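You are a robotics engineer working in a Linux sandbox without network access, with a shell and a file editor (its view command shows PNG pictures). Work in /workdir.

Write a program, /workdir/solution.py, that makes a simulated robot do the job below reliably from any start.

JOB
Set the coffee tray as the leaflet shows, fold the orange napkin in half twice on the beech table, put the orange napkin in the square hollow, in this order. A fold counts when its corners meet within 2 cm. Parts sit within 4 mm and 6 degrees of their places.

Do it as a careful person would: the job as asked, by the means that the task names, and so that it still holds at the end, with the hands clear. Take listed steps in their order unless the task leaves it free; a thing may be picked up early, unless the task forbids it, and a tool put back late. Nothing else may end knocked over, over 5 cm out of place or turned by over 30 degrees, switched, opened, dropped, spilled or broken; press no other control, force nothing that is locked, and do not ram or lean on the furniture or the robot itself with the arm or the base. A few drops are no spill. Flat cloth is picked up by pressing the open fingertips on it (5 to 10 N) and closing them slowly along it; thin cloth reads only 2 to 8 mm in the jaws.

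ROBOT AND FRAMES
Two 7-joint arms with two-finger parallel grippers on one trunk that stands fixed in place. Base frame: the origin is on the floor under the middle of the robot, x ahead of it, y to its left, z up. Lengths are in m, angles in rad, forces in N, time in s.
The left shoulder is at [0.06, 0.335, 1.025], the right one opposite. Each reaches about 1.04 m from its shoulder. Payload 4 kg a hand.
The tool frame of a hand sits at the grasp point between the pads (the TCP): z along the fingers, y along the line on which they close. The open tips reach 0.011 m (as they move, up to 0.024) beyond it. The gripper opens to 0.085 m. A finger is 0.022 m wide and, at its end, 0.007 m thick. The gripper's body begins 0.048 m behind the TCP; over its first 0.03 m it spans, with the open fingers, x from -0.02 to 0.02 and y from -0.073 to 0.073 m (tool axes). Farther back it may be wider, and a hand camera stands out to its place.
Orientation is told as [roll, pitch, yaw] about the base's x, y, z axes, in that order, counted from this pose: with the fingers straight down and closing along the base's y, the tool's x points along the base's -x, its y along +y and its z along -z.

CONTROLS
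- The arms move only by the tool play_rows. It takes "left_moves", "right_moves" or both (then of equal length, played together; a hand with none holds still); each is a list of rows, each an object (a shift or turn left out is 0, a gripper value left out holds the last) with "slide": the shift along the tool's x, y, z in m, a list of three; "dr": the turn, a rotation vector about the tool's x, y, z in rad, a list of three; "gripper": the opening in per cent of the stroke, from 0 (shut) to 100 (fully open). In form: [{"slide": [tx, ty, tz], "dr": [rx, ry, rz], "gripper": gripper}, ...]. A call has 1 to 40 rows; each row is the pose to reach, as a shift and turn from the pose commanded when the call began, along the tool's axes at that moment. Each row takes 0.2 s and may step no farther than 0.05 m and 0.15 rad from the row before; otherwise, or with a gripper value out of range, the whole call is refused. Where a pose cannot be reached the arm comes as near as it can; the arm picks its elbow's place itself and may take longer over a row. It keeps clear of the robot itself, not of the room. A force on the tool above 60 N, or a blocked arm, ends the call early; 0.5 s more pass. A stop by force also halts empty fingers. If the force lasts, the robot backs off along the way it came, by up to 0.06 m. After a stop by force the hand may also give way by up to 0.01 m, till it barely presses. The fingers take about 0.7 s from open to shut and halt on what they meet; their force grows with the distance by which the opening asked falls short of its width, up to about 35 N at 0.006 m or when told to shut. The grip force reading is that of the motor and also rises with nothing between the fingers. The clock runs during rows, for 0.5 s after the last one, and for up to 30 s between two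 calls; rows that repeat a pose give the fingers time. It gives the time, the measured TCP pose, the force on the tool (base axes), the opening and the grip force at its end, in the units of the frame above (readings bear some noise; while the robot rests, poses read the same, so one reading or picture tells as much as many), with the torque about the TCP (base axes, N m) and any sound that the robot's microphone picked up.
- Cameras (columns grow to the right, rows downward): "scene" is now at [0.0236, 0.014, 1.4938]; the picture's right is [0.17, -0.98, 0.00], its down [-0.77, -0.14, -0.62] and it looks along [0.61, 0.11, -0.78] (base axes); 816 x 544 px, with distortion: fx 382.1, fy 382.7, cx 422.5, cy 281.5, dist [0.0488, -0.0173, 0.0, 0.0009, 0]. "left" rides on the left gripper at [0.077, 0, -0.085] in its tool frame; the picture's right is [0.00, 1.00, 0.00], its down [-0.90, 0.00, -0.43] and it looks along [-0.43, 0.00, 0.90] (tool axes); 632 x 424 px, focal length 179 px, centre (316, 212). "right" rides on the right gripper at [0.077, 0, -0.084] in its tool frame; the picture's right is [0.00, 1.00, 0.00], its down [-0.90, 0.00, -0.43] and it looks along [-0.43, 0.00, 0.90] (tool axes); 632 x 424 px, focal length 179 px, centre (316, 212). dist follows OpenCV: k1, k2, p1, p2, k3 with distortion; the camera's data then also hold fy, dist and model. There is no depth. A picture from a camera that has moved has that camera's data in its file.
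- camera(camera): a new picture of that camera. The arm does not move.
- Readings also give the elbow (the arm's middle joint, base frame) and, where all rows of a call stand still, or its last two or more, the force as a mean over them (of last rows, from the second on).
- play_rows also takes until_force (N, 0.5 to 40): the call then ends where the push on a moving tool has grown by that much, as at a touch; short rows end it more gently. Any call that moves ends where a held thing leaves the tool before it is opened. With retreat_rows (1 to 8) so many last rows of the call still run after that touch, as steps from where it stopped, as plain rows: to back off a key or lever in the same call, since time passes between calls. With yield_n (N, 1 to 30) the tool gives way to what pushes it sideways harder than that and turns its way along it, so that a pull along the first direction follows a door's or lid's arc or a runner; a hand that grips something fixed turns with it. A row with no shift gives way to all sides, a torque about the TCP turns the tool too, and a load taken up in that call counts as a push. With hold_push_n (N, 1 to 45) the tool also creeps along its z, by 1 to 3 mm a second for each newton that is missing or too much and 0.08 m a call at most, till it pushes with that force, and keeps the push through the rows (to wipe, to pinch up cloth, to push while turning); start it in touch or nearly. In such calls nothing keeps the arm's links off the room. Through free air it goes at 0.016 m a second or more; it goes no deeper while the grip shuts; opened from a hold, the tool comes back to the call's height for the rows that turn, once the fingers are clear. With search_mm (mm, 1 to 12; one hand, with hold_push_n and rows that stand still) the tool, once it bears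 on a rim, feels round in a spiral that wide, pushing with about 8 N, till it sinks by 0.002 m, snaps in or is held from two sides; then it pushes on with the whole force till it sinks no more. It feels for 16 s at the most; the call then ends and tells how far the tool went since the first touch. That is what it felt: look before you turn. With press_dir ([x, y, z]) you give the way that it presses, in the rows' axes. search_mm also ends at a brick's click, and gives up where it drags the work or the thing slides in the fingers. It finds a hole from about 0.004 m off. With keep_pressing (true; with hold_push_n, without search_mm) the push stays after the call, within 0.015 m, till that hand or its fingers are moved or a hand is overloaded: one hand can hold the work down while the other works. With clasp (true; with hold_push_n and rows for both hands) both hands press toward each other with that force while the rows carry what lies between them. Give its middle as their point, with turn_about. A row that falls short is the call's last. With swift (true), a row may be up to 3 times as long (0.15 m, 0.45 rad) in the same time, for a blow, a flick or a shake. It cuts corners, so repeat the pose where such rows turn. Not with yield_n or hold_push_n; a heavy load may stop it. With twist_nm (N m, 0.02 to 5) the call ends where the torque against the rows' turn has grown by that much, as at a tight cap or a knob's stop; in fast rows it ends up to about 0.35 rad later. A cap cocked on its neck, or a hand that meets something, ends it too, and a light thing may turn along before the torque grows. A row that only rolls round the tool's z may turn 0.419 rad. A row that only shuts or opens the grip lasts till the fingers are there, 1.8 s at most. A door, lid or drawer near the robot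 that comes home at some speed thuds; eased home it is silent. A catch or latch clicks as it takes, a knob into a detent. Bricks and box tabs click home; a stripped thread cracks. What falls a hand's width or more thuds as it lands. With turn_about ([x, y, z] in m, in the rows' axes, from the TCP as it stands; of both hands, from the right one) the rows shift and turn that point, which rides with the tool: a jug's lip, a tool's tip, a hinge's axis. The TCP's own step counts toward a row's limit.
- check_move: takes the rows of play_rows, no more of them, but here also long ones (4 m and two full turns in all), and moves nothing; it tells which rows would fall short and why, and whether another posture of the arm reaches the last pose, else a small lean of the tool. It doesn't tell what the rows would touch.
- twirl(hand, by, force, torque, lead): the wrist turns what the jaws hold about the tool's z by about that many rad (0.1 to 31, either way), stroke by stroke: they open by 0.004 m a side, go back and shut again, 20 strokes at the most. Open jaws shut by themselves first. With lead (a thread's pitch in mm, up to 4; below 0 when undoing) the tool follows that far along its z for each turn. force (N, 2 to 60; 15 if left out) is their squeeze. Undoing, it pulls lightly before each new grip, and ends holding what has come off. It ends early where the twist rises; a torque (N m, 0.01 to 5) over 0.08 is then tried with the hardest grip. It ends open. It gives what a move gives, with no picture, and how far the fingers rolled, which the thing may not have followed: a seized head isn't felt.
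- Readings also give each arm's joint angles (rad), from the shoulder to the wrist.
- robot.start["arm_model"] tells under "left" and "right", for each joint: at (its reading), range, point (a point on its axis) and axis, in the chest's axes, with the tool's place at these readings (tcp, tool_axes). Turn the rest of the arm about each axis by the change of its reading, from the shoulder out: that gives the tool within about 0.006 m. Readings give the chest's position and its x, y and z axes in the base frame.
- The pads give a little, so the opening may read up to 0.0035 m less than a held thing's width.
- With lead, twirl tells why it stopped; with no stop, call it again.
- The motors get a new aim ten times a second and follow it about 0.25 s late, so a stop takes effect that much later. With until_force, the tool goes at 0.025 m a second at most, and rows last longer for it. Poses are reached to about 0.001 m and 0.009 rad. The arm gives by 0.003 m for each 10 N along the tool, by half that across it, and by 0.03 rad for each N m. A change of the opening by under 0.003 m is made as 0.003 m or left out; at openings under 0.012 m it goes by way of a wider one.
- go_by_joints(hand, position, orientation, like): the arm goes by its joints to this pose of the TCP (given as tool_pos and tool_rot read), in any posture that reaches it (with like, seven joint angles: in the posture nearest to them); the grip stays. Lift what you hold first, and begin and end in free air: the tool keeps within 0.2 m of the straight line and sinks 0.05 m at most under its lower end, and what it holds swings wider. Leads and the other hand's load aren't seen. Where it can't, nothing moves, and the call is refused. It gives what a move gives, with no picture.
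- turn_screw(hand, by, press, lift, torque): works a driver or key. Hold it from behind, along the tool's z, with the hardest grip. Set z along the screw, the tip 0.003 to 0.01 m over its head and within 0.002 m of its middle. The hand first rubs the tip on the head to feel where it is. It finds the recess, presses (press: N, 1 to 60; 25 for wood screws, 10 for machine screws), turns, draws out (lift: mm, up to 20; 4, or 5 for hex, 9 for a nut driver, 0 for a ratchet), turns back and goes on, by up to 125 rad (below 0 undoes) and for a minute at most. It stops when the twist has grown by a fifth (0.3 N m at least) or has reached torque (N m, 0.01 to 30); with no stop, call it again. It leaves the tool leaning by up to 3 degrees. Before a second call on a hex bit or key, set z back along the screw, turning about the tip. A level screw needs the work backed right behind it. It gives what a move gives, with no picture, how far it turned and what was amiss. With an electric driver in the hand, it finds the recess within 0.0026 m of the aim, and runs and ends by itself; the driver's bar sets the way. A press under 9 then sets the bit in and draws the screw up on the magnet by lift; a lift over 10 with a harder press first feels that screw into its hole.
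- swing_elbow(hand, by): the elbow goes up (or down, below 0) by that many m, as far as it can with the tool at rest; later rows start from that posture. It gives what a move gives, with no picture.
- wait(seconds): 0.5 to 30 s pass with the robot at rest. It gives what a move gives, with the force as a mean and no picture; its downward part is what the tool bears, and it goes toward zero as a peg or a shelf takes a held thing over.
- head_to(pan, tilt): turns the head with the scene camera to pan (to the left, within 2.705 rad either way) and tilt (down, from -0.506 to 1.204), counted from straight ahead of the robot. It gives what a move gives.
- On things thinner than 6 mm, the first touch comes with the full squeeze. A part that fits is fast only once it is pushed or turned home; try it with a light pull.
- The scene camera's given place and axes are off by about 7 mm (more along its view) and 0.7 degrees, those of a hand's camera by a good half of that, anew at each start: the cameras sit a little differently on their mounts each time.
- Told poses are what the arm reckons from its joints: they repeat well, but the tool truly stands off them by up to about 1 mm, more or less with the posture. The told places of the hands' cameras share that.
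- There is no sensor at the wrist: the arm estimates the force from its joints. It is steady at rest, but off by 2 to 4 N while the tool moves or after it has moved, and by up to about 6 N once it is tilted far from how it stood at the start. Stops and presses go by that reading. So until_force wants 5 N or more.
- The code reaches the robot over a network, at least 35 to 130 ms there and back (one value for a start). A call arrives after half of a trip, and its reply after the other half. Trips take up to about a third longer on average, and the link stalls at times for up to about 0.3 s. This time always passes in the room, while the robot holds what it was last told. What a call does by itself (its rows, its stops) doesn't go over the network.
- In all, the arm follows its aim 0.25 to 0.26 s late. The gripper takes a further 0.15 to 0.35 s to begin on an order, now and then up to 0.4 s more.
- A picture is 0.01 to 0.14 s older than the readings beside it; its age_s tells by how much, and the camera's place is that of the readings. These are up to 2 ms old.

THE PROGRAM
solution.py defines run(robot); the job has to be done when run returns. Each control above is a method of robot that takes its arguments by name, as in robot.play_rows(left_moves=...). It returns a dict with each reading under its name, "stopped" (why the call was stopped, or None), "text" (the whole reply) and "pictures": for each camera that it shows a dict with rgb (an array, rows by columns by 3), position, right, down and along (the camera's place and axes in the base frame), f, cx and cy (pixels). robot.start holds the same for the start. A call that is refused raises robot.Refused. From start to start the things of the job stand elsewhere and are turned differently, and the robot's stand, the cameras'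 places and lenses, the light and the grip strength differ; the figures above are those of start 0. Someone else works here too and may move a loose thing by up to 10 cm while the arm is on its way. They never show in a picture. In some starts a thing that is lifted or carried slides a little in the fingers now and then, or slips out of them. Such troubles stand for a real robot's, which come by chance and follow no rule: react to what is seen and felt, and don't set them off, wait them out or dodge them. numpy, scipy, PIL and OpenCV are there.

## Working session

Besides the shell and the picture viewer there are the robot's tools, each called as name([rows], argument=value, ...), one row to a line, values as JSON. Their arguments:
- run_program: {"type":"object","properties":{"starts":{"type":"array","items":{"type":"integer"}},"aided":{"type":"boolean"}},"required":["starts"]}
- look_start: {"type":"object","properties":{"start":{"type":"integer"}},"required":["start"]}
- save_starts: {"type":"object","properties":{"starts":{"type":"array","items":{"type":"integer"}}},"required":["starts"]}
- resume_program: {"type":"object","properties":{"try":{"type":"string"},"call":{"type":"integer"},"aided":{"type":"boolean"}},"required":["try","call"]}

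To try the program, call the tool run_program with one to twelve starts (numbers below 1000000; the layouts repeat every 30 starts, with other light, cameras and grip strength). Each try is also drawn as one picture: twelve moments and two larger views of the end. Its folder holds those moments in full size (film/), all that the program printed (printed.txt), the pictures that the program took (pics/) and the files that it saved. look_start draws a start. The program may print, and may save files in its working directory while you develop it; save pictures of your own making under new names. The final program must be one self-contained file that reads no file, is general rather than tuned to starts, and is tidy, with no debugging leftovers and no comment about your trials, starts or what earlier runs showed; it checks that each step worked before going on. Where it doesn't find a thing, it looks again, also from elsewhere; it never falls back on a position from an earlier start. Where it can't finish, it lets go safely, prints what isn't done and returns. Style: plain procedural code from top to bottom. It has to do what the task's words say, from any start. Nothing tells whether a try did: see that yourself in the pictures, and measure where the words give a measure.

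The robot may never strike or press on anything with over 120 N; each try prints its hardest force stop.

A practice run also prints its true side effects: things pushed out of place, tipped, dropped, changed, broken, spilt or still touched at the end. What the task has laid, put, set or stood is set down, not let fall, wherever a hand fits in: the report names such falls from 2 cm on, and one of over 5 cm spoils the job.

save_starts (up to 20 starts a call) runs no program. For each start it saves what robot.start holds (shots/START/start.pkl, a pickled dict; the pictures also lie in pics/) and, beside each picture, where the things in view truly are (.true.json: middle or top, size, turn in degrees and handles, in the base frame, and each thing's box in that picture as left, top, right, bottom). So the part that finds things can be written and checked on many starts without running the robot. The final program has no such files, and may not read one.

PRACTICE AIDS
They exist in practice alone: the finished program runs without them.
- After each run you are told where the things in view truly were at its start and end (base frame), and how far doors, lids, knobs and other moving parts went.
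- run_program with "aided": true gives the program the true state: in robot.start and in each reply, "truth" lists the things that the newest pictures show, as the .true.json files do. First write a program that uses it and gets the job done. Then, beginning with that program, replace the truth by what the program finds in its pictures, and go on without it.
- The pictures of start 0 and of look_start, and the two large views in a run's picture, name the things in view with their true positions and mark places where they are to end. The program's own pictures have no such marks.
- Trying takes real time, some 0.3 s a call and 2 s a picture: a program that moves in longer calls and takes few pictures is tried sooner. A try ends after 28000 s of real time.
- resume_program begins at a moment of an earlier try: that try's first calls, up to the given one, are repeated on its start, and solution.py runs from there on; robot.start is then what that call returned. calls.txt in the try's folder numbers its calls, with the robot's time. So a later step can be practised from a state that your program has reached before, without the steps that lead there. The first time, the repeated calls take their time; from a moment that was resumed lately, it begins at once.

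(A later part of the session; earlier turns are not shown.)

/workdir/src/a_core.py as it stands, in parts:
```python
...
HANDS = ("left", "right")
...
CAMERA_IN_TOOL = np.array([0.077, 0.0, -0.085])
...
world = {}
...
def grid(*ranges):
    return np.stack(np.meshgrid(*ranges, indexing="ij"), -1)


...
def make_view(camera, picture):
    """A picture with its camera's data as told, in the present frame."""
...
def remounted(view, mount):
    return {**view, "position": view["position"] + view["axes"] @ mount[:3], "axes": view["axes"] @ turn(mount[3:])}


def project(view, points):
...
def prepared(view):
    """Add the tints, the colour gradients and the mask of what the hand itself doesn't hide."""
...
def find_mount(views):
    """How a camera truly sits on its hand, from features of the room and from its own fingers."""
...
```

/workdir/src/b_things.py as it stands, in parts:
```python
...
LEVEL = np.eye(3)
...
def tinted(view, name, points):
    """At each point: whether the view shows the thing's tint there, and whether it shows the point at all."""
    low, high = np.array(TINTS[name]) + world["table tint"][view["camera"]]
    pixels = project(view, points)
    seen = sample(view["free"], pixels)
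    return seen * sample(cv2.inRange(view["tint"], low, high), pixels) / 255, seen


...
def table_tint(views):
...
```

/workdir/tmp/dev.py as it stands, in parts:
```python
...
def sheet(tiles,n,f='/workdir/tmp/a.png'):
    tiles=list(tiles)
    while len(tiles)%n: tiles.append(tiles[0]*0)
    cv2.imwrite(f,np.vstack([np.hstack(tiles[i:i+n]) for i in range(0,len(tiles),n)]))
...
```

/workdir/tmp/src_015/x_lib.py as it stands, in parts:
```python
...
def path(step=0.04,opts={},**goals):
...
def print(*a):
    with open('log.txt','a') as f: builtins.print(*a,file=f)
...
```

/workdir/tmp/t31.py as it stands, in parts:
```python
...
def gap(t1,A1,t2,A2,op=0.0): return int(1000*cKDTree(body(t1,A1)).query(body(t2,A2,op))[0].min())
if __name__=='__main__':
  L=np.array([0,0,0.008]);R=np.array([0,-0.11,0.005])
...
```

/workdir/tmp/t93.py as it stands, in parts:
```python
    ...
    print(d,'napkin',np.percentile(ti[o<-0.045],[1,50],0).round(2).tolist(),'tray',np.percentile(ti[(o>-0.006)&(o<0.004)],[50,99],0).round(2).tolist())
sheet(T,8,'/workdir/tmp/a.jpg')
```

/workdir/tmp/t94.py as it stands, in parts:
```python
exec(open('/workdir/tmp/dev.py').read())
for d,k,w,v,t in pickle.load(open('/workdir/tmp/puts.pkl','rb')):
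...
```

run_program(starts=[100,101,102,103,104,105,106,107,108,109,110,111])

```text
start 100: the program ran to its end; ended at 1106 s after 630 calls; force stops 0; side effects: none; picture: runs/042_start100/film.png
truly, at the start (base frame, m): copper cup holder middle [0.615, 0.469, 0.763], turned -152.0 degrees; porcelain cup middle [0.631, 0.56, 0.765], turned -89.0 degrees; copper dome middle [0.743, 0.478, 0.763], turned -89.0 degrees; teal tumbler middle [0.751, 0.561, 0.781], turned -89.0 degrees; brass sweet dish middle [0.764, 0.644, 0.761], turned -89.0 degrees; pink sweet middle [0.614, 0.64, 0.752], turned -89.0 degrees; brass dish lid middle [0.689, 0.642, 0.76], turned -89.0 degrees; orange napkin middle [0.628, 0.19, 0.758], its own corners [[0.615, 0.189, 0.741], [0.704, 0.242, 0.741], [0.628, 0.129, 0.76], [0.492, 0.183, 0.741]], 21% lying open; beech table top [0.88, 0.23, 0.74], turned -90.0 degrees; square hollow top [0.632, -0.07, 0.748], turned -90.0 degrees; blue cup tray middle [0.691, 0.557, 0.747], turned -89.0 degrees; walnut coffee tray middle [0.68, -0.07, 0.748], turned -90.0 degrees
truly, at the end (base frame, m): copper cup holder middle [0.778, -0.004, 0.767], turned -143.0 degrees; porcelain cup middle [0.778, -0.005, 0.783], turned -140.0 degrees; copper dome middle [0.777, -0.005, 0.817], turned -162.0 degrees; teal tumbler middle [0.779, -0.066, 0.785], turned -110.0 degrees; brass sweet dish middle [0.779, -0.133, 0.765], turned -154.0 degrees; brass dish lid middle [0.779, -0.132, 0.792], turned -165.0 degrees; orange napkin middle [0.634, -0.068, 0.751], its own corners [[0.562, -0.137, 0.749], [0.562, -0.137, 0.75], [0.559, -0.138, 0.75], [0.563, -0.137, 0.752]], 27% lying open; beech table top [0.88, 0.23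, 0.74], turned -90.0 degrees; square hollow top [0.632, -0.07, 0.748], turned -90.0 degrees; tomato mill crank middle [0.38, -0.698, 0.937], turned to 0.0 degrees (shut 0.0, open 360.0); blue cup tray middle [0.691, 0.557, 0.747], turned -89.0 degrees
truly, parts that move: tomato mill crank turns from 0 (shut) to 360 (open) degrees: 0 at the start, 0 to 0 on the way, 0 at the end
Done: setting the coffee tray
Done: folding the napkin twice
Done: putting the napkin in the square hollow

start 101: the program ran to its end; ended at 1101 s after 609 calls; force stops 0; side effects: none; picture: runs/042_start101/film.png
truly, at the start (base frame, m): copper cup holder middle [0.624, 0.427, 0.763], turned -84.0 degrees; porcelain cup middle [0.605, 0.503, 0.765], turned 169.0 degrees; copper dome middle [0.734, 0.438, 0.763], turned -84.0 degrees; teal tumbler middle [0.735, 0.521, 0.781], turned -84.0 degrees; brass sweet dish middle [0.742, 0.604, 0.761], turned -84.0 degrees; pink sweet middle [0.592, 0.589, 0.752], turned -84.0 degrees; brass dish lid middle [0.667, 0.597, 0.76], turned -84.0 degrees; orange napkin middle [0.65, 0.218, 0.763], its own corners [[0.647, 0.205, 0.74], [0.752, 0.246, 0.741], [0.638, 0.167, 0.741], [0.511, 0.201, 0.741]], 23% lying open; beech table top [0.88, 0.18, 0.74], turned -90.0 degrees; square hollow top [0.632, -0.12, 0.748], turned -90.0 degrees; blue cup tray middle [0.676, 0.512, 0.747], turned -84.0 degrees; walnut coffee tray middle [0.68, -0.12, 0.748], turned -90.0 degrees
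truly, at the end (base frame, m): copper cup holder middle [0.778, -0.054, 0.767], turned -97.0 degrees; porcelain cup middle [0.779, -0.053, 0.783], turned 113.0 degrees; copper dome middle [0.779, -0.054, 0.817], turned -166.0 degrees; teal tumbler middle [0.779, -0.115, 0.785], turned -108.0 degrees; brass sweet dish middle [0.779, -0.183, 0.765], turned -142.0 degrees; brass dish lid middle [0.779, -0.182, 0.792], turned -150.0 degrees; orange napkin middle [0.635, -0.12, 0.751], its own corners [[0.569, -0.187, 0.758], [0.566, -0.19, 0.755], [0.562, -0.188, 0.75], [0.562, -0.186, 0.749]], 27% lying open; beech table top [0.88, 0.18, 0.74], turned -90.0 degrees; square hollow top [0.632, -0.12, 0.748], turned -90.0 degrees; tomato mill crank middle [0.38, -0.747, 0.937], turned to 0.0 degrees (shut 0.0, open 360.0); blue cup tray middle [0.676, 0.512, 0.747], turned -84.0 degrees
truly, parts that move: tomato mill crank turns from 0 (shut) to 360 (open) degrees: 0 at the start, 0 to 0 on the way, 0 at the end
Done: setting the coffee tray
Done: folding the napkin twice
Done: putting the napkin in the square hollow

start 102: the program ran to its end; ended at 1063 s after 581 calls; force stops 0; side effects: none; picture: runs/042_start102/film.png
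truly, at the start (base frame, m): copper cup holder middle [0.615, 0.388, 0.763], turned -90.0 degrees; porcelain cup middle [0.601, 0.459, 0.765], turned -110.0 degrees; copper dome middle [0.725, 0.387, 0.763], turned -90.0 degrees; teal tumbler middle [0.736, 0.47, 0.781], turned -90.0 degrees; brass sweet dish middle [0.751, 0.552, 0.761], turned -90.0 degrees; pink sweet middle [0.601, 0.553, 0.752], turned -90.0 degrees; brass dish lid middle [0.676, 0.552, 0.76], turned -90.0 degrees; orange napkin middle [0.651, 0.164, 0.76], its own corners [[0.639, 0.132, 0.741], [0.72, 0.202, 0.742], [0.614, 0.094, 0.76], [0.56, 0.119, 0.741]], 18% lying open; beech table top [0.88, 0.13, 0.74], turned -90.0 degrees; square hollow top [0.632, -0.17, 0.748], turned -90.0 degrees; blue cup tray middle [0.675, 0.467, 0.747], turned -90.0 degrees; walnut coffee tray middle [0.68, -0.17, 0.748], turned -90.0 degrees
truly, at the end (base frame, m): copper cup holder middle [0.779, -0.104, 0.767], turned -170.0 degrees; porcelain cup middle [0.78, -0.104, 0.783], turned -174.0 degrees; copper dome middle [0.78, -0.104, 0.817], turned -168.0 degrees; teal tumbler middle [0.779, -0.167, 0.785], turned -102.0 degrees; brass sweet dish middle [0.778, -0.233, 0.765], turned 147.0 degrees; brass dish lid middle [0.778, -0.233, 0.792], turned -153.0 degrees; orange napkin middle [0.631, -0.17, 0.751], its own corners [[0.563, -0.239, 0.749], [0.564, -0.234, 0.752], [0.559, -0.241, 0.75], [0.562, -0.241, 0.75]], 26% lying open; beech table top [0.88, 0.13, 0.74], turned -90.0 degrees; square hollow top [0.632, -0.17, 0.748], turned -90.0 degrees; blue cup tray middle [0.675, 0.467, 0.747], turned -90.0 degrees; tomato mill crank middle [0.38, -0.798, 0.937], turned to 0.0 degrees (shut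 0.0, open 360.0)
truly, parts that move: tomato mill crank turns from 0 (shut) to 360 (open) degrees: 0 at the start, 0 to 0 on the way, 0 at the end
Done: setting the coffee tray
Done: folding the napkin twice
Done: putting the napkin in the square hollow

start 103: the program ran to its end; ended at 1028 s after 563 calls; force stops 0; side effects: none; picture: runs/042_start103/film.png
truly, at the start (base frame, m): copper cup holder middle [0.633, 0.339, 0.763], turned -89.0 degrees; porcelain cup middle [0.632, 0.424, 0.765], turned -89.0 degrees; copper dome middle [0.743, 0.34, 0.763], turned -89.0 degrees; teal tumbler middle [0.752, 0.423, 0.781], turned -89.0 degrees; brass sweet dish middle [0.766, 0.506, 0.761], turned -89.0 degrees; pink sweet middle [0.616, 0.503, 0.752], turned -89.0 degrees; brass dish lid middle [0.691, 0.505, 0.76], turned -89.0 degrees; orange napkin middle [0.727, 0.055, 0.76], its own corners [[0.708, 0.045, 0.741], [0.806, 0.076, 0.741], [0.67, 0.008, 0.768], [0.664, -0.004, 0.741]], 20% lying open; beech table top [0.88, 0.08, 0.74], turned -90.0 degrees; square hollow top [0.632, -0.22, 0.748], turned -90.0 degrees; blue cup tray middle [0.692, 0.42, 0.747], turned -89.0 degrees; walnut coffee tray middle [0.68, -0.22, 0.748], turned -90.0 degrees
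truly, at the end (base frame, m): copper cup holder middle [0.779, -0.153, 0.767], turned -131.0 degrees; porcelain cup middle [0.779, -0.153, 0.783], turned -148.0 degrees; copper dome middle [0.778, -0.152, 0.817], turned -174.0 degrees; teal tumbler middle [0.778, -0.215, 0.785], turned -110.0 degrees; brass sweet dish middle [0.778, -0.281, 0.765], turned -121.0 degrees; brass dish lid middle [0.778, -0.281, 0.792], turned -157.0 degrees; orange napkin middle [0.632, -0.223, 0.751], its own corners [[0.561, -0.288, 0.752], [0.56, -0.289, 0.751], [0.56, -0.292, 0.75], [0.561, -0.292, 0.749]], 25% lying open; beech table top [0.88, 0.08, 0.74], turned -90.0 degrees; square hollow top [0.632, -0.22, 0.748], turned -90.0 degrees; blue cup tray middle [0.692, 0.42, 0.747], turned -89.0 degrees; tomato mill crank middle [0.38, -0.847, 0.937], turned to 0.0 degrees (shut 0.0, open 360.0); walnut coffee tray middle [0.68, -0.22, 0.748], turned -90.0 degrees
truly, parts that move: tomato mill crank turns from 0 (shut) to 360 (open) degrees: 0 at the start, 0 to 0 on the way, 0 at the end
Done: setting the coffee tray
Done: folding the napkin twice
Done: putting the napkin in the square hollow

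start 104: the program ran to its end; ended at 919 s after 519 calls; force stops 0; side effects: none; picture: runs/042_start104/film.png
truly, at the start (base frame, m): copper cup holder middle [0.632, 0.381, 0.763], turned -79.0 degrees; porcelain cup middle [0.642, 0.462, 0.765], turned 160.0 degrees; copper dome middle [0.74, 0.402, 0.763], turned -79.0 degrees; teal tumbler middle [0.734, 0.485, 0.781], turned -79.0 degrees; brass sweet dish middle [0.734, 0.568, 0.761], turned -79.0 degrees; pink sweet middle [0.586, 0.54, 0.752], turned -79.0 degrees; brass dish lid middle [0.66, 0.554, 0.76], turned -79.0 degrees; orange napkin middle [0.649, 0.109, 0.758], its own corners [[0.639, 0.093, 0.741], [0.752, 0.121, 0.741], [0.63, 0.083, 0.783], [0.557, 0.086, 0.741]], 23% lying open; beech table top [0.88, 0.13, 0.74], turned -90.0 degrees; square hollow top [0.632, -0.17, 0.748], turned -90.0 degrees; blue cup tray middle [0.676, 0.471, 0.747], turned -79.0 degrees; walnut coffee tray middle [0.68, -0.17, 0.748], turned -90.0 degrees
truly, at the end (base frame, m): copper cup holder middle [0.778, -0.103, 0.767], turned -123.0 degrees; porcelain cup middle [0.779, -0.103, 0.783], turned 104.0 degrees; copper dome middle [0.779, -0.103, 0.817], turned -170.0 degrees; teal tumbler middle [0.777, -0.165, 0.785], turned -100.0 degrees; brass sweet dish middle [0.777, -0.232, 0.765], turned -152.0 degrees; brass dish lid middle [0.777, -0.231, 0.792], turned -149.0 degrees; orange napkin middle [0.634, -0.169, 0.751], its own corners [[0.564, -0.241, 0.753], [0.569, -0.238, 0.753], [0.565, -0.242, 0.751], [0.565, -0.242, 0.753]], 27% lying open; beech table top [0.88, 0.13, 0.74], turned -90.0 degrees; square hollow top [0.632, -0.17, 0.748], turned -90.0 degrees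; blue cup tray middle [0.676, 0.471, 0.747], turned -79.0 degrees; tomato mill crank middle [0.38, -0.798, 0.937], turned to 0.0 degrees (shut 0.0, open 360.0)
truly, parts that move: tomato mill crank turns from 0 (shut) to 360 (open) degrees: 0 at the start, 0 to 0 on the way, 0 at the end
Done: setting the coffee tray
Done: folding the napkin twice
Done: putting the napkin in the square hollow

start 105: the program ran to its end; ended at 917 s after 515 calls; force stops 0; side effects: none; picture: runs/042_start105/film.png
truly, at the start (base frame, m): copper cup holder middle [0.62, 0.369, 0.763], turned -87.0 degrees; porcelain cup middle [0.616, 0.453, 0.765], turned -87.0 degrees; copper dome middle [0.73, 0.374, 0.763], turned -87.0 degrees; teal tumbler middle [0.736, 0.457, 0.781], turned -87.0 degrees; brass sweet dish middle [0.747, 0.54, 0.761], turned -87.0 degrees; pink sweet middle [0.597, 0.533, 0.752], turned -87.0 degrees; brass dish lid middle [0.672, 0.536, 0.76], turned -87.0 degrees; orange napkin middle [0.691, 0.118, 0.762], its own corners [[0.689, 0.095, 0.744], [0.778, 0.112, 0.741], [0.719, 0.101, 0.795], [0.577, 0.138, 0.741]], 24% lying open; beech table top [0.88, 0.13, 0.74], turned -90.0 degrees; square hollow top [0.632, -0.17, 0.748], turned -90.0 degrees; walnut coffee tray middle [0.68, -0.17, 0.748], turned -90.0 degrees
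truly, at the end (base frame, m): copper cup holder middle [0.778, -0.104, 0.767], turned 144.0 degrees; porcelain cup middle [0.778, -0.104, 0.783], turned -140.0 degrees; copper dome middle [0.778, -0.103, 0.817], turned -164.0 degrees; teal tumbler middle [0.779, -0.167, 0.785], turned -103.0 degrees; brass sweet dish middle [0.778, -0.232, 0.765], turned 146.0 degrees; brass dish lid middle [0.778, -0.233, 0.792], turned -150.0 degrees; orange napkin middle [0.629, -0.173, 0.751], its own corners [[0.559, -0.235, 0.75], [0.56, -0.239, 0.75], [0.558, -0.239, 0.751], [0.555, -0.241, 0.749]], 26% lying open; beech table top [0.88, 0.13, 0.74], turned -90.0 degrees; square hollow top [0.632, -0.17, 0.748], turned -90.0 degrees; blue cup tray middle [0.676, 0.451, 0.747], turned -87.0 degrees; tomato mill crank middle [0.38, -0.798, 0.937], turned to 0.0 degrees (shut 0.0, open 360.0)
truly, parts that move: tomato mill crank turns from 0 (shut) to 360 (open) degrees: 0 at the start, 0 to 0 on the way, 0 at the end
Done: setting the coffee tray
Done: folding the napkin twice
Done: putting the napkin in the square hollow

start 106: the program ran to its end; ended at 1003 s after 558 calls; force stops 0; side effects: none; picture: runs/042_start106/film.png
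truly, at the start (base frame, m): copper cup holder middle [0.654, 0.389, 0.763], turned -117.0 degrees; porcelain cup middle [0.666, 0.476, 0.765], turned 10.0 degrees; copper dome middle [0.734, 0.394, 0.763], turned -93.0 degrees; teal tumbler middle [0.748, 0.476, 0.781], turned -93.0 degrees; brass sweet dish middle [0.767, 0.557, 0.761], turned -93.0 degrees; pink sweet middle [0.617, 0.565, 0.752], turned -93.0 degrees; brass dish lid middle [0.692, 0.561, 0.76], turned -93.0 degrees; orange napkin middle [0.656, 0.188, 0.761], its own corners [[0.653, 0.177, 0.741], [0.759, 0.183, 0.741], [0.664, 0.169, 0.786], [0.542, 0.17, 0.741]], 23% lying open; beech table top [0.88, 0.13, 0.74], turned -90.0 degrees; square hollow top [0.632, -0.17, 0.748], turned -90.0 degrees; blue cup tray middle [0.688, 0.476, 0.747], turned -93.0 degrees; walnut coffee tray middle [0.68, -0.17, 0.748], turned -90.0 degrees
truly, at the end (base frame, m): copper cup holder middle [0.778, -0.104, 0.767], turned -179.0 degrees; porcelain cup middle [0.778, -0.103, 0.783], turned -44.0 degrees; copper dome middle [0.778, -0.103, 0.817], turned -155.0 degrees; teal tumbler middle [0.778, -0.165, 0.785], turned -109.0 degrees; brass sweet dish middle [0.778, -0.232, 0.765], turned -131.0 degrees; brass dish lid middle [0.778, -0.231, 0.792], turned -156.0 degrees; orange napkin middle [0.634, -0.168, 0.751], its own corners [[0.563, -0.236, 0.75], [0.563, -0.236, 0.749], [0.565, -0.238, 0.749], [0.567, -0.24, 0.749]], 26% lying open; beech table top [0.88, 0.13, 0.74], turned -90.0 degrees; square hollow top [0.632, -0.17, 0.748], turned -90.0 degrees; blue cup tray middle [0.688, 0.476, 0.747], turned -93.0 degrees; tomato mill crank middle [0.38, -0.798, 0.937], turned to 0.0 degrees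 (shut 0.0, open 360.0)
truly, parts that move: tomato mill crank turns from 0 (shut) to 360 (open) degrees: 0 at the start, 0 to 0 on the way, 0 at the end
Done: setting the coffee tray
Done: folding the napkin twice
Done: putting the napkin in the square hollow

start 107: the program ran to its end; ended at 1270 s after 666 calls; force stops 0; side effects: none; picture: runs/042_start107/film.png
truly, at the start (base frame, m): copper cup holder middle [0.657, 0.373, 0.763], turned 132.0 degrees; porcelain cup middle [0.599, 0.475, 0.765], turned 12.0 degrees; copper dome middle [0.738, 0.383, 0.763], turned -85.0 degrees; teal tumbler middle [0.74, 0.467, 0.781], turned -85.0 degrees; brass sweet dish middle [0.747, 0.55, 0.761], turned -85.0 degrees; pink sweet middle [0.598, 0.536, 0.752], turned -85.0 degrees; brass dish lid middle [0.673, 0.543, 0.76], turned -85.0 degrees; orange napkin middle [0.702, 0.151, 0.763], its own corners [[0.692, 0.117, 0.741], [0.805, 0.132, 0.742], [0.728, 0.13, 0.797], [0.58, 0.152, 0.741]], 22% lying open; beech table top [0.88, 0.13, 0.74], turned -90.0 degrees; square hollow top [0.632, -0.17, 0.748], turned -90.0 degrees; walnut coffee tray middle [0.68, -0.17, 0.748], turned -90.0 degrees; blue cup tray middle [0.681, 0.458, 0.747], turned -85.0 degrees
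truly, at the end (base frame, m): copper cup holder middle [0.777, -0.103, 0.767], turned 73.0 degrees; porcelain cup middle [0.778, -0.104, 0.783], turned -43.0 degrees; copper dome middle [0.778, -0.104, 0.817], turned -169.0 degrees; teal tumbler middle [0.777, -0.165, 0.785], turned -100.0 degrees; brass sweet dish middle [0.778, -0.232, 0.765], turned -145.0 degrees; brass dish lid middle [0.779, -0.232, 0.792], turned -147.0 degrees; orange napkin middle [0.629, -0.172, 0.751], its own corners [[0.557, -0.241, 0.752], [0.562, -0.242, 0.752], [0.56, -0.242, 0.749], [0.562, -0.238, 0.753]], 27% lying open; beech table top [0.88, 0.13, 0.74], turned -90.0 degrees; square hollow top [0.632, -0.17, 0.748], turned -90.0 degrees; blue cup tray middle [0.681, 0.458, 0.747], turned -85.0 degrees; tomato mill crank middle [0.38, -0.798, 0.937], turned to 0.0 degrees (shut 0.0, open 360.0)
truly, parts that move: tomato mill crank turns from 0 (shut) to 360 (open) degrees: 0 at the start, 0 to 0 on the way, 0 at the end
Done: setting the coffee tray
Done: folding the napkin twice
Done: putting the napkin in the square hollow

start 108: the program ran to its end; ended at 1190 s after 632 calls; force stops 0; side effects: none; picture: runs/042_start108/film.png
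truly, at the start (base frame, m): copper cup holder middle [0.645, 0.376, 0.763], turned -76.0 degrees; porcelain cup middle [0.615, 0.45, 0.765], turned -88.0 degrees; copper dome middle [0.728, 0.369, 0.763], turned -88.0 degrees; teal tumbler middle [0.735, 0.453, 0.781], turned -88.0 degrees; brass sweet dish middle [0.747, 0.535, 0.761], turned -88.0 degrees; pink sweet middle [0.597, 0.53, 0.752], turned -88.0 degrees; brass dish lid middle [0.672, 0.532, 0.76], turned -88.0 degrees; orange napkin middle [0.71, 0.083, 0.756], its own corners [[0.703, 0.09, 0.741], [0.794, 0.106, 0.741], [0.701, 0.039, 0.75], [0.57, 0.048, 0.741]], 25% lying open; beech table top [0.88, 0.13, 0.74], turned -90.0 degrees; square hollow top [0.632, -0.17, 0.748], turned -90.0 degrees; blue cup tray middle [0.675, 0.448, 0.747], turned -88.0 degrees; walnut coffee tray middle [0.68, -0.17, 0.748], turned -90.0 degrees
truly, at the end (base frame, m): copper cup holder middle [0.778, -0.103, 0.767], turned -124.0 degrees; porcelain cup middle [0.777, -0.102, 0.783], turned -145.0 degrees; copper dome middle [0.778, -0.102, 0.817], turned -170.0 degrees; teal tumbler middle [0.778, -0.165, 0.785], turned -107.0 degrees; brass sweet dish middle [0.778, -0.231, 0.765], turned -152.0 degrees; brass dish lid middle [0.777, -0.231, 0.792], turned -154.0 degrees; orange napkin middle [0.634, -0.164, 0.751], its own corners [[0.567, -0.235, 0.752], [0.576, -0.219, 0.754], [0.567, -0.239, 0.752], [0.566, -0.238, 0.75]], 27% lying open; beech table top [0.88, 0.13, 0.74], turned -90.0 degrees; square hollow top [0.632, -0.17, 0.748], turned -90.0 degrees; blue cup tray middle [0.675, 0.448, 0.747], turned -88.0 degrees; tomato mill crank middle [0.38, -0.798, 0.937], turned to 0.0 degrees (shut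 0.0, open 360.0)
truly, parts that move: tomato mill crank turns from 0 (shut) to 360 (open) degrees: 0 at the start, 0 to 0 on the way, 0 at the end
Done: setting the coffee tray
Done: folding the napkin twice
Done: putting the napkin in the square hollow

start 109: the program ran to its end; ended at 1050 s after 589 calls; force stops 0; side effects: none; picture: runs/042_start109/film.png
truly, at the start (base frame, m): copper cup holder middle [0.604, 0.343, 0.763], turned -95.0 degrees; porcelain cup middle [0.632, 0.421, 0.765], turned -157.0 degrees; copper dome middle [0.713, 0.333, 0.763], turned -95.0 degrees; teal tumbler middle [0.73, 0.415, 0.781], turned -95.0 degrees; brass sweet dish middle [0.753, 0.495, 0.761], turned -95.0 degrees; pink sweet middle [0.603, 0.509, 0.752], turned -95.0 degrees; brass dish lid middle [0.678, 0.502, 0.76], turned -95.0 degrees; orange napkin middle [0.684, 0.076, 0.766], its own corners [[0.687, 0.065, 0.744], [0.787, 0.084, 0.742], [0.694, 0.035, 0.785], [0.566, 0.087, 0.741]], 20% lying open; beech table top [0.88, 0.08, 0.74], turned -90.0 degrees; square hollow top [0.632, -0.22, 0.748], turned -90.0 degrees; walnut coffee tray middle [0.68, -0.22, 0.748], turned -90.0 degrees
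truly, at the end (base frame, m): copper cup holder middle [0.778, -0.153, 0.767], turned -142.0 degrees; porcelain cup middle [0.778, -0.152, 0.783], turned 149.0 degrees; copper dome middle [0.778, -0.152, 0.817], turned -169.0 degrees; teal tumbler middle [0.778, -0.215, 0.785], turned -112.0 degrees; brass sweet dish middle [0.778, -0.283, 0.765], turned 179.0 degrees; brass dish lid middle [0.778, -0.282, 0.792], turned -159.0 degrees; orange napkin middle [0.631, -0.22, 0.751], its own corners [[0.564, -0.288, 0.749], [0.563, -0.292, 0.75], [0.561, -0.29, 0.755], [0.568, -0.286, 0.755]], 26% lying open; beech table top [0.88, 0.08, 0.74], turned -90.0 degrees; square hollow top [0.632, -0.22, 0.748], turned -90.0 degrees; blue cup tray middle [0.67, 0.417, 0.747], turned -95.0 degrees; tomato mill crank middle [0.38, -0.847, 0.937], turned to 0.0 degrees (shut 0.0, open 360.0); walnut coffee tray middle [0.68, -0.22, 0.748], turned -90.0 degrees
truly, parts that move: tomato mill crank turns from 0 (shut) to 360 (open) degrees: 0 at the start, 0 to 0 on the way, 0 at the end
Done: setting the coffee tray
Done: folding the napkin twice
Done: putting the napkin in the square hollow

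start 110: the program ran to its end; ended at 911 s after 526 calls; force stops 0; side effects: none; picture: runs/042_start110/film.png
truly, at the start (base frame, m): copper cup holder middle [0.643, 0.331, 0.763], turned 25.0 degrees; porcelain cup middle [0.62, 0.419, 0.765], turned -81.0 degrees; copper dome middle [0.742, 0.353, 0.763], turned -81.0 degrees; teal tumbler middle [0.739, 0.437, 0.781], turned -81.0 degrees; brass sweet dish middle [0.74, 0.52, 0.761], turned -81.0 degrees; pink sweet middle [0.592, 0.496, 0.752], turned -81.0 degrees; brass dish lid middle [0.666, 0.508, 0.76], turned -81.0 degrees; orange napkin middle [0.707, 0.068, 0.761], its own corners [[0.702, 0.081, 0.741], [0.801, 0.114, 0.741], [0.718, 0.01, 0.786], [0.598, 0.089, 0.741]], 23% lying open; beech table top [0.88, 0.08, 0.74], turned -90.0 degrees; square hollow top [0.632, -0.22, 0.748], turned -90.0 degrees; blue cup tray middle [0.68, 0.424, 0.747], turned -81.0 degrees; walnut coffee tray middle [0.68, -0.22, 0.748], turned -90.0 degrees
truly, at the end (base frame, m): copper cup holder middle [0.778, -0.153, 0.767], turned -3.0 degrees; porcelain cup middle [0.778, -0.154, 0.783], turned -129.0 degrees; copper dome middle [0.779, -0.154, 0.817], turned -168.0 degrees; teal tumbler middle [0.779, -0.216, 0.785], turned -96.0 degrees; brass sweet dish middle [0.778, -0.283, 0.765], turned -174.0 degrees; brass dish lid middle [0.778, -0.282, 0.792], turned -146.0 degrees; orange napkin middle [0.633, -0.22, 0.751], its own corners [[0.561, -0.291, 0.752], [0.569, -0.289, 0.753], [0.564, -0.291, 0.749], [0.564, -0.292, 0.752]], 26% lying open; beech table top [0.88, 0.08, 0.74], turned -90.0 degrees; square hollow top [0.632, -0.22, 0.748], turned -90.0 degrees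; blue cup tray middle [0.68, 0.424, 0.747], turned -81.0 degrees; tomato mill crank middle [0.38, -0.848, 0.937], turned to 0.0 degrees (shut 0.0, open 360.0); walnut coffee tray middle [0.68, -0.22, 0.748], turned -90.0 degrees
truly, parts that move: tomato mill crank turns from 0 (shut) to 360 (open) degrees: 0 at the start, 0 to 0 on the way, 0 at the end
Done: setting the coffee tray
Done: folding the napkin twice
Done: putting the napkin in the square hollow

start 111: the program ran to its end; ended at 1138 s after 576 calls; force stops 0; side effects: none; picture: runs/042_start111/film.png
truly, at the start (base frame, m): copper cup holder middle [0.63, 0.382, 0.763], turned -85.0 degrees; porcelain cup middle [0.637, 0.463, 0.765], turned 156.0 degrees; copper dome middle [0.74, 0.393, 0.763], turned -85.0 degrees; teal tumbler middle [0.742, 0.476, 0.781], turned -85.0 degrees; brass sweet dish middle [0.749, 0.559, 0.761], turned -85.0 degrees; pink sweet middle [0.6, 0.545, 0.752], turned -85.0 degrees; brass dish lid middle [0.675, 0.552, 0.76], turned -85.0 degrees; orange napkin middle [0.714, 0.145, 0.758], its own corners [[0.705, 0.145, 0.741], [0.818, 0.16, 0.745], [0.717, 0.095, 0.779], [0.603, 0.177, 0.741]], 20% lying open; beech table top [0.88, 0.13, 0.74], turned -90.0 degrees; square hollow top [0.632, -0.17, 0.748], turned -90.0 degrees; blue cup tray middle [0.683, 0.468, 0.747], turned -85.0 degrees
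truly, at the end (base frame, m): copper cup holder middle [0.778, -0.104, 0.767], turned 157.0 degrees; porcelain cup middle [0.777, -0.104, 0.783], turned 100.0 degrees; copper dome middle [0.777, -0.105, 0.817], turned -164.0 degrees; teal tumbler middle [0.779, -0.167, 0.785], turned -102.0 degrees; brass sweet dish middle [0.779, -0.232, 0.765], turned 159.0 degrees; brass dish lid middle [0.778, -0.232, 0.792], turned -146.0 degrees; orange napkin middle [0.632, -0.172, 0.751], its own corners [[0.561, -0.242, 0.75], [0.568, -0.238, 0.76], [0.561, -0.242, 0.749], [0.559, -0.241, 0.749]], 26% lying open; beech table top [0.88, 0.13, 0.74], turned -90.0 degrees; square hollow top [0.632, -0.17, 0.748], turned -90.0 degrees; blue cup tray middle [0.683, 0.468, 0.747], turned -85.0 degrees; tomato mill crank middle [0.38, -0.798, 0.937], turned to 0.0 degrees (shut 0.0, open 360.0)
truly, parts that move: tomato mill crank turns from 0 (shut) to 360 (open) degrees: 0 at the start, 0 to 0 on the way, 0 at the end
Done: setting the coffee tray
Done: folding the napkin twice
Done: putting the napkin in the square hollow
```

```bash
cd /workdir && cp solution.py tmp/final_042.py && cp -r src tmp/src_042 && ls runs/042_start108 && ls runs/042_start108/pics | grep png | tr '\n' ' ' | sed 's/.png//g'; cat runs/042_start108/pics/$(ls runs/042_start108/pics | grep json | tail -1); python3 - <<'E'
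import numpy as np
C={100:[[562,-137,749],[562,-137,750],[559,-138,750],[563,-137,752]],101:[[569,-187,758],[566,-190,755],[562,-188,750],[562,-186,749]],102:[[563,-239,749],[564,-234,752],[559,-241,750],[562,-241,750]],103:[[561,-288,752],[560,-289,751],[560,-292,750],[561,-292,749]],104:[[564,-241,753],[569,-238,753],[565,-242,751],[565,-242,753]],105:[[559,-235,750],[560,-239,750],[558,-239,751],[555,-241,749]],106:[[563,-236,750],[563,-236,749],[565,-238,749],[567,-240,749]],107:[[557,-241,752],[562,-242,752],[560,-242,749],[562,-238,753]],108:[[567,-235,752],[576,-219,754],[567,-239,752],[566,-238,750]],109:[[564,-288,749],[563,-292,750],[561,-290,755],[568,-286,755]],110:[[561,-291,752],[569,-289,753],[564,-291,749],[564,-292,752]],111:[[561,-242,750],[568,-238,760],[561,-242,749],[559,-241,749]]}
print({k:round(max(np.linalg.norm(np.subtract(a,b)) for a in c for b in c)) for k,c in C.items()})
E
```

```text
calls.txt
film
film.png
pics
printed.txt
solution.py
000_left 000_right 000_scene 003_scene 006_left 008_right 012_left 014_right 018_left 020_right 023_left 026_right 029_left 031_right 036_left 042_left 055_right 061_right 065_right 076_right 080_right 085_left 091_left 104_right 110_right 113_right 124_right 127_right 132_left 138_left 150_right 156_right 159_right 169_right 172_right 177_left 183_left 194_right 200_right 203_right 213_right 216_right 221_left 226_left 237_right 243_right 246_right 256_right 259_right 263_left 269_left 280_right 285_right 288_right 298_right 301_right 305_left 311_left 322_right 327_right 330_right 340_right 343_right 346_right 349_right 352_right 355_right 358_right 361_right 366_left 368_right 381_left 384_left 387_left 390_left 396_left 398_right 411_left 414_left 421_left 423_right 431_left 433_right 441_left 443_right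 460_left 462_right 465_left 467_right 477_left 479_right 486_left 488_right 496_left 498_right 515_left 517_right 520_left 522_right 529_left 531_right 539_left 541_right 558_left 560_right 569_left 571_right 588_left 590_right 600_left 602_right 609_left 611_right 628_left 630_right 640_left 642_right 644_right 667_right 669_right 672_right 675_right 678_right 681_right 684_right 687_right {"position": [0.7865, -0.1458, 0.9763], "right": [0.309, -0.9511, -0.0022], "down": [-0.8948, -0.2915, 0.3381], "along": [-0.3221, -0.1025, -0.9412], "f": 178.8, "cx": 316.0, "cy": 212.0, "age_s": 0.026}{100: 5, 101: 11, 102: 9, 103: 5, 104: 6, 105: 7, 106: 6, 107: 6, 108: 22, 109: 9, 110: 8, 111: 15}
```

View /workdir/runs/042_start108/film.png

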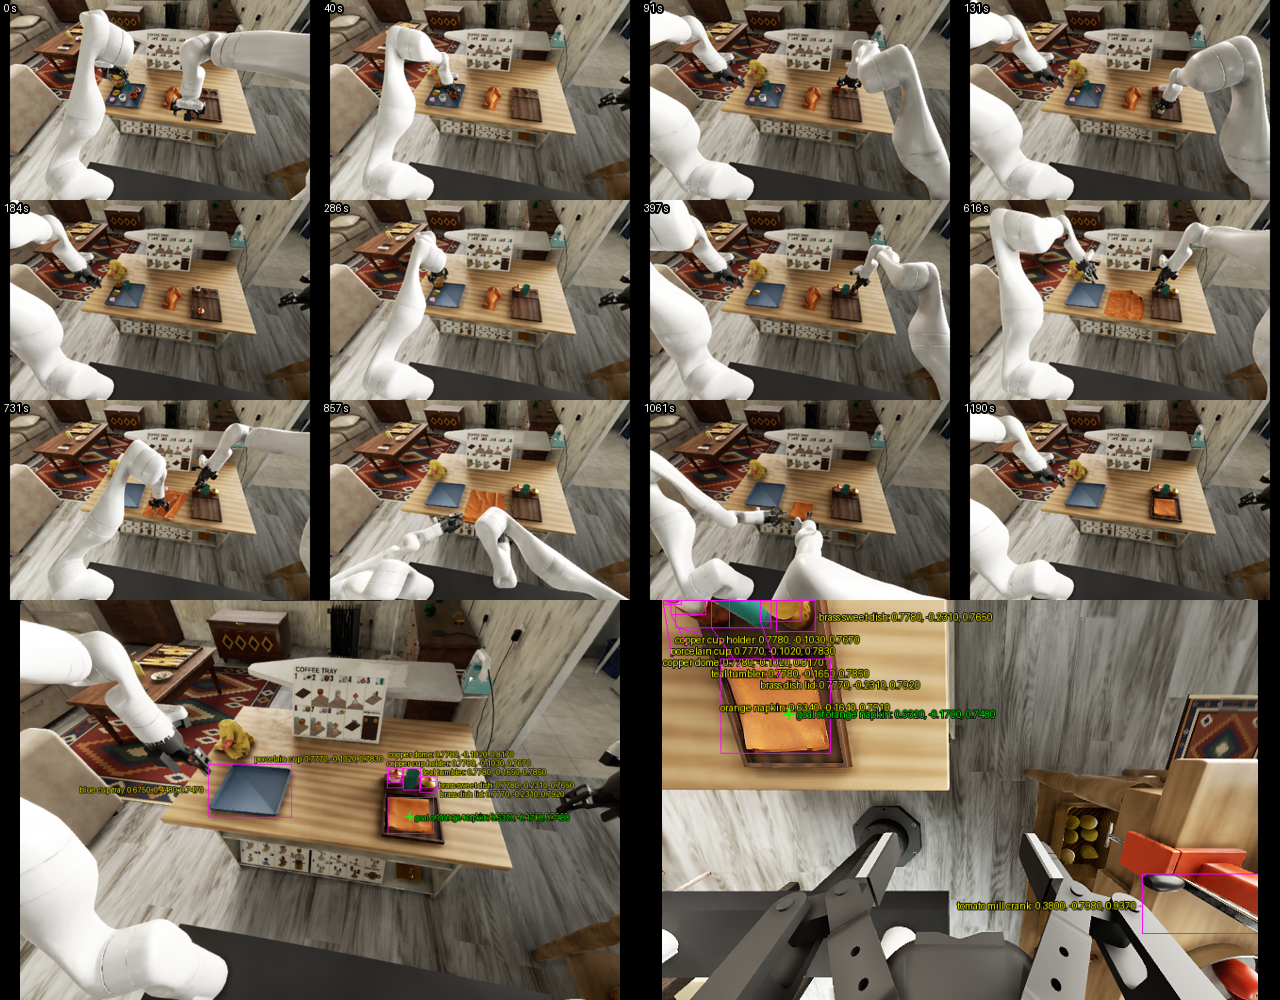

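```bash
cd /workdir && cat > tmp/fin.py <<'E'
# views of a final-build try, from its pics folder
exec(open('/workdir/tmp/dev.py').read())
import os
def fin_views(d):
    d='/workdir/runs/'+d; s=int(d.split('start')[-1]); V={}
    yt={13:.08,19:.08,20:.08,22:.08,8:.18,11:.18,10:.23,26:.23}.get(s%30,.13)
    world.clear(); world.update(axes=np.eye(3),origin=np.array([0.48,yt,0.74]),set={})
    C=np.array([[0,1,0],[-0.9,0,-0.43],[-0.43,0,0.9]]).T; u,_,vt=np.linalg.svd(C); C=u@vt
    for f in sorted(glob.glob(d+'/pics/*.json')):
        k,c=os.path.basename(f)[:-5].split('_')
        if c=='scene' or k=='000': continue
        p=json.load(open(f)); p['rgb']=cv2.imread(f[:-4]+'png')[...,::-1].copy(); v=make_view('scene',p); v['camera']=c
        A=v['axes']@C.T; v['tool']=v['position']-A@CAMERA_IN_TOOL,A; v['opening']=0.085 if int(k)<35 else 0.04; V[int(k)]=v
    cache=d+'/mount.pkl'
    if not os.path.exists(cache): pickle.dump({h:find_mount([v for k,v in V.items() if v['camera']==h][:5])[0] for h in HANDS},open(cache,'wb'))
    world['mount']=pickle.load(open(cache,'rb'))
    V={k:remounted(v,world['mount'][v['camera']]) for k,v in V.items()}
    first=[prepared(v) for k,v in list(V.items())[2:10]]
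    world['table tint']={h:table_tint([v for v in first if v['camera']==h]) for h in HANDS}
    world['tray']=np.array([0.2,-0.3,0]),LEVEL
    return V
def topv(v,x0,x1,y0,y1,res,z=0.003):
    P=grid(np.arange(x1,x0,-res),np.arange(y1,y0,-res),[z])[:,:,0]; px=project(v,P).astype(np.float32)
    return cv2.remap(v['rgb'][...,::-1].copy(),px[...,0],px[...,1],cv2.INTER_CUBIC)
if __name__=='__main__' and len(sys.argv)>3:
    V=fin_views(sys.argv[1]); n=int(sys.argv[2]); T=[]
    for k in map(int,sys.argv[3:]):
        im=topv(V[k],-0.03,0.37,-0.21,0.19,0.4*n/1700); cv2.putText(im,str(k),(2,12),0,0.45,(0,0,0)); T.append(im)
    sheet(T,n,'/workdir/tmp/a.jpg')
E
python3 tmp/fin.py 042_start108 4 479 488 498 515 517 520 522 529 531 541 560 571 590 602 611 630
```

```text
(no output)
```

View /workdir/tmp/a.jpg

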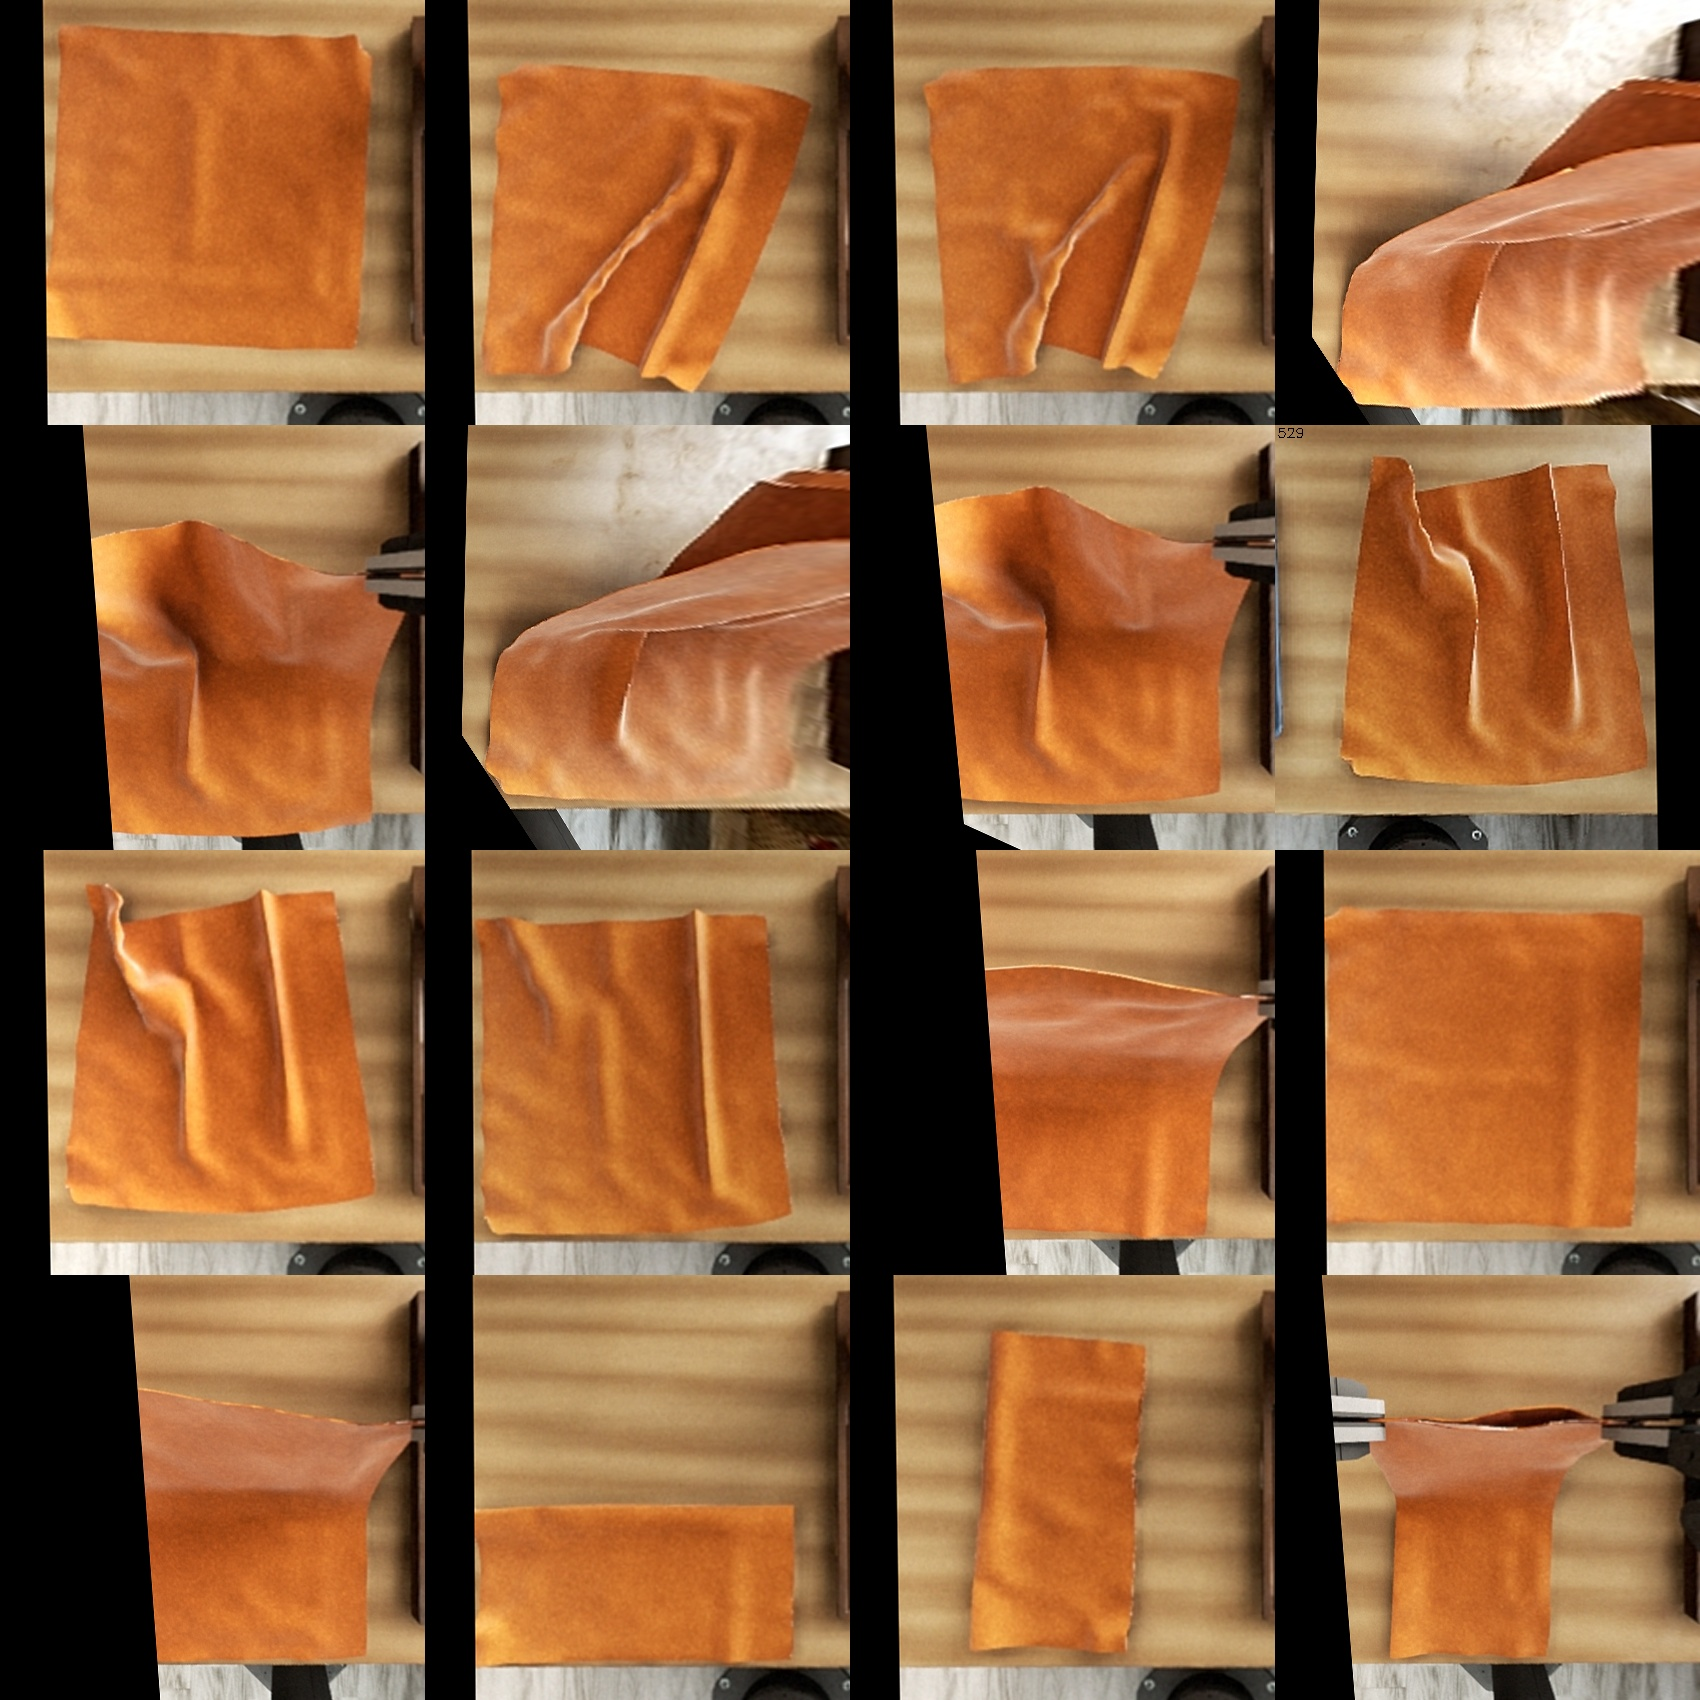

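```bash
cd /workdir && cat > tmp/q.py <<'E'
__name__='x'
exec(open('/workdir/tmp/fin.py').read())
V=fin_views('042_start108'); T=[]
for k in (366,368,396,398,421,423,431,433,441,443,460,462):
    im=topv(V[k],-0.03,0.37,-0.21,0.19,0.4/280)[:280,:280].copy(); cv2.putText(im,str(k),(100,12),0,0.45,(0,0,0)); T.append(im)
for k,x,y in ((477,.33,-.15),(479,.33,-.15),(486,.3,.11),(488,.3,.11),(496,.295,.11),(520,.04,.13),(529,.05,.12),(531,.05,.12),(539,.02,.13),(569,.31,.135),(571,.31,.135),(588,.015,.13)):
    im=topv(V[k],x-.04,x+.04,y-.04,y+.04,0.08/280)[:280,:280].copy(); cv2.putText(im,str(k),(100,12),0,0.45,(0,0,0)); T.append(im)
sheet(T,6,'/workdir/tmp/a.jpg')
E
python3 tmp/q.py
```

```text
(no output)
```

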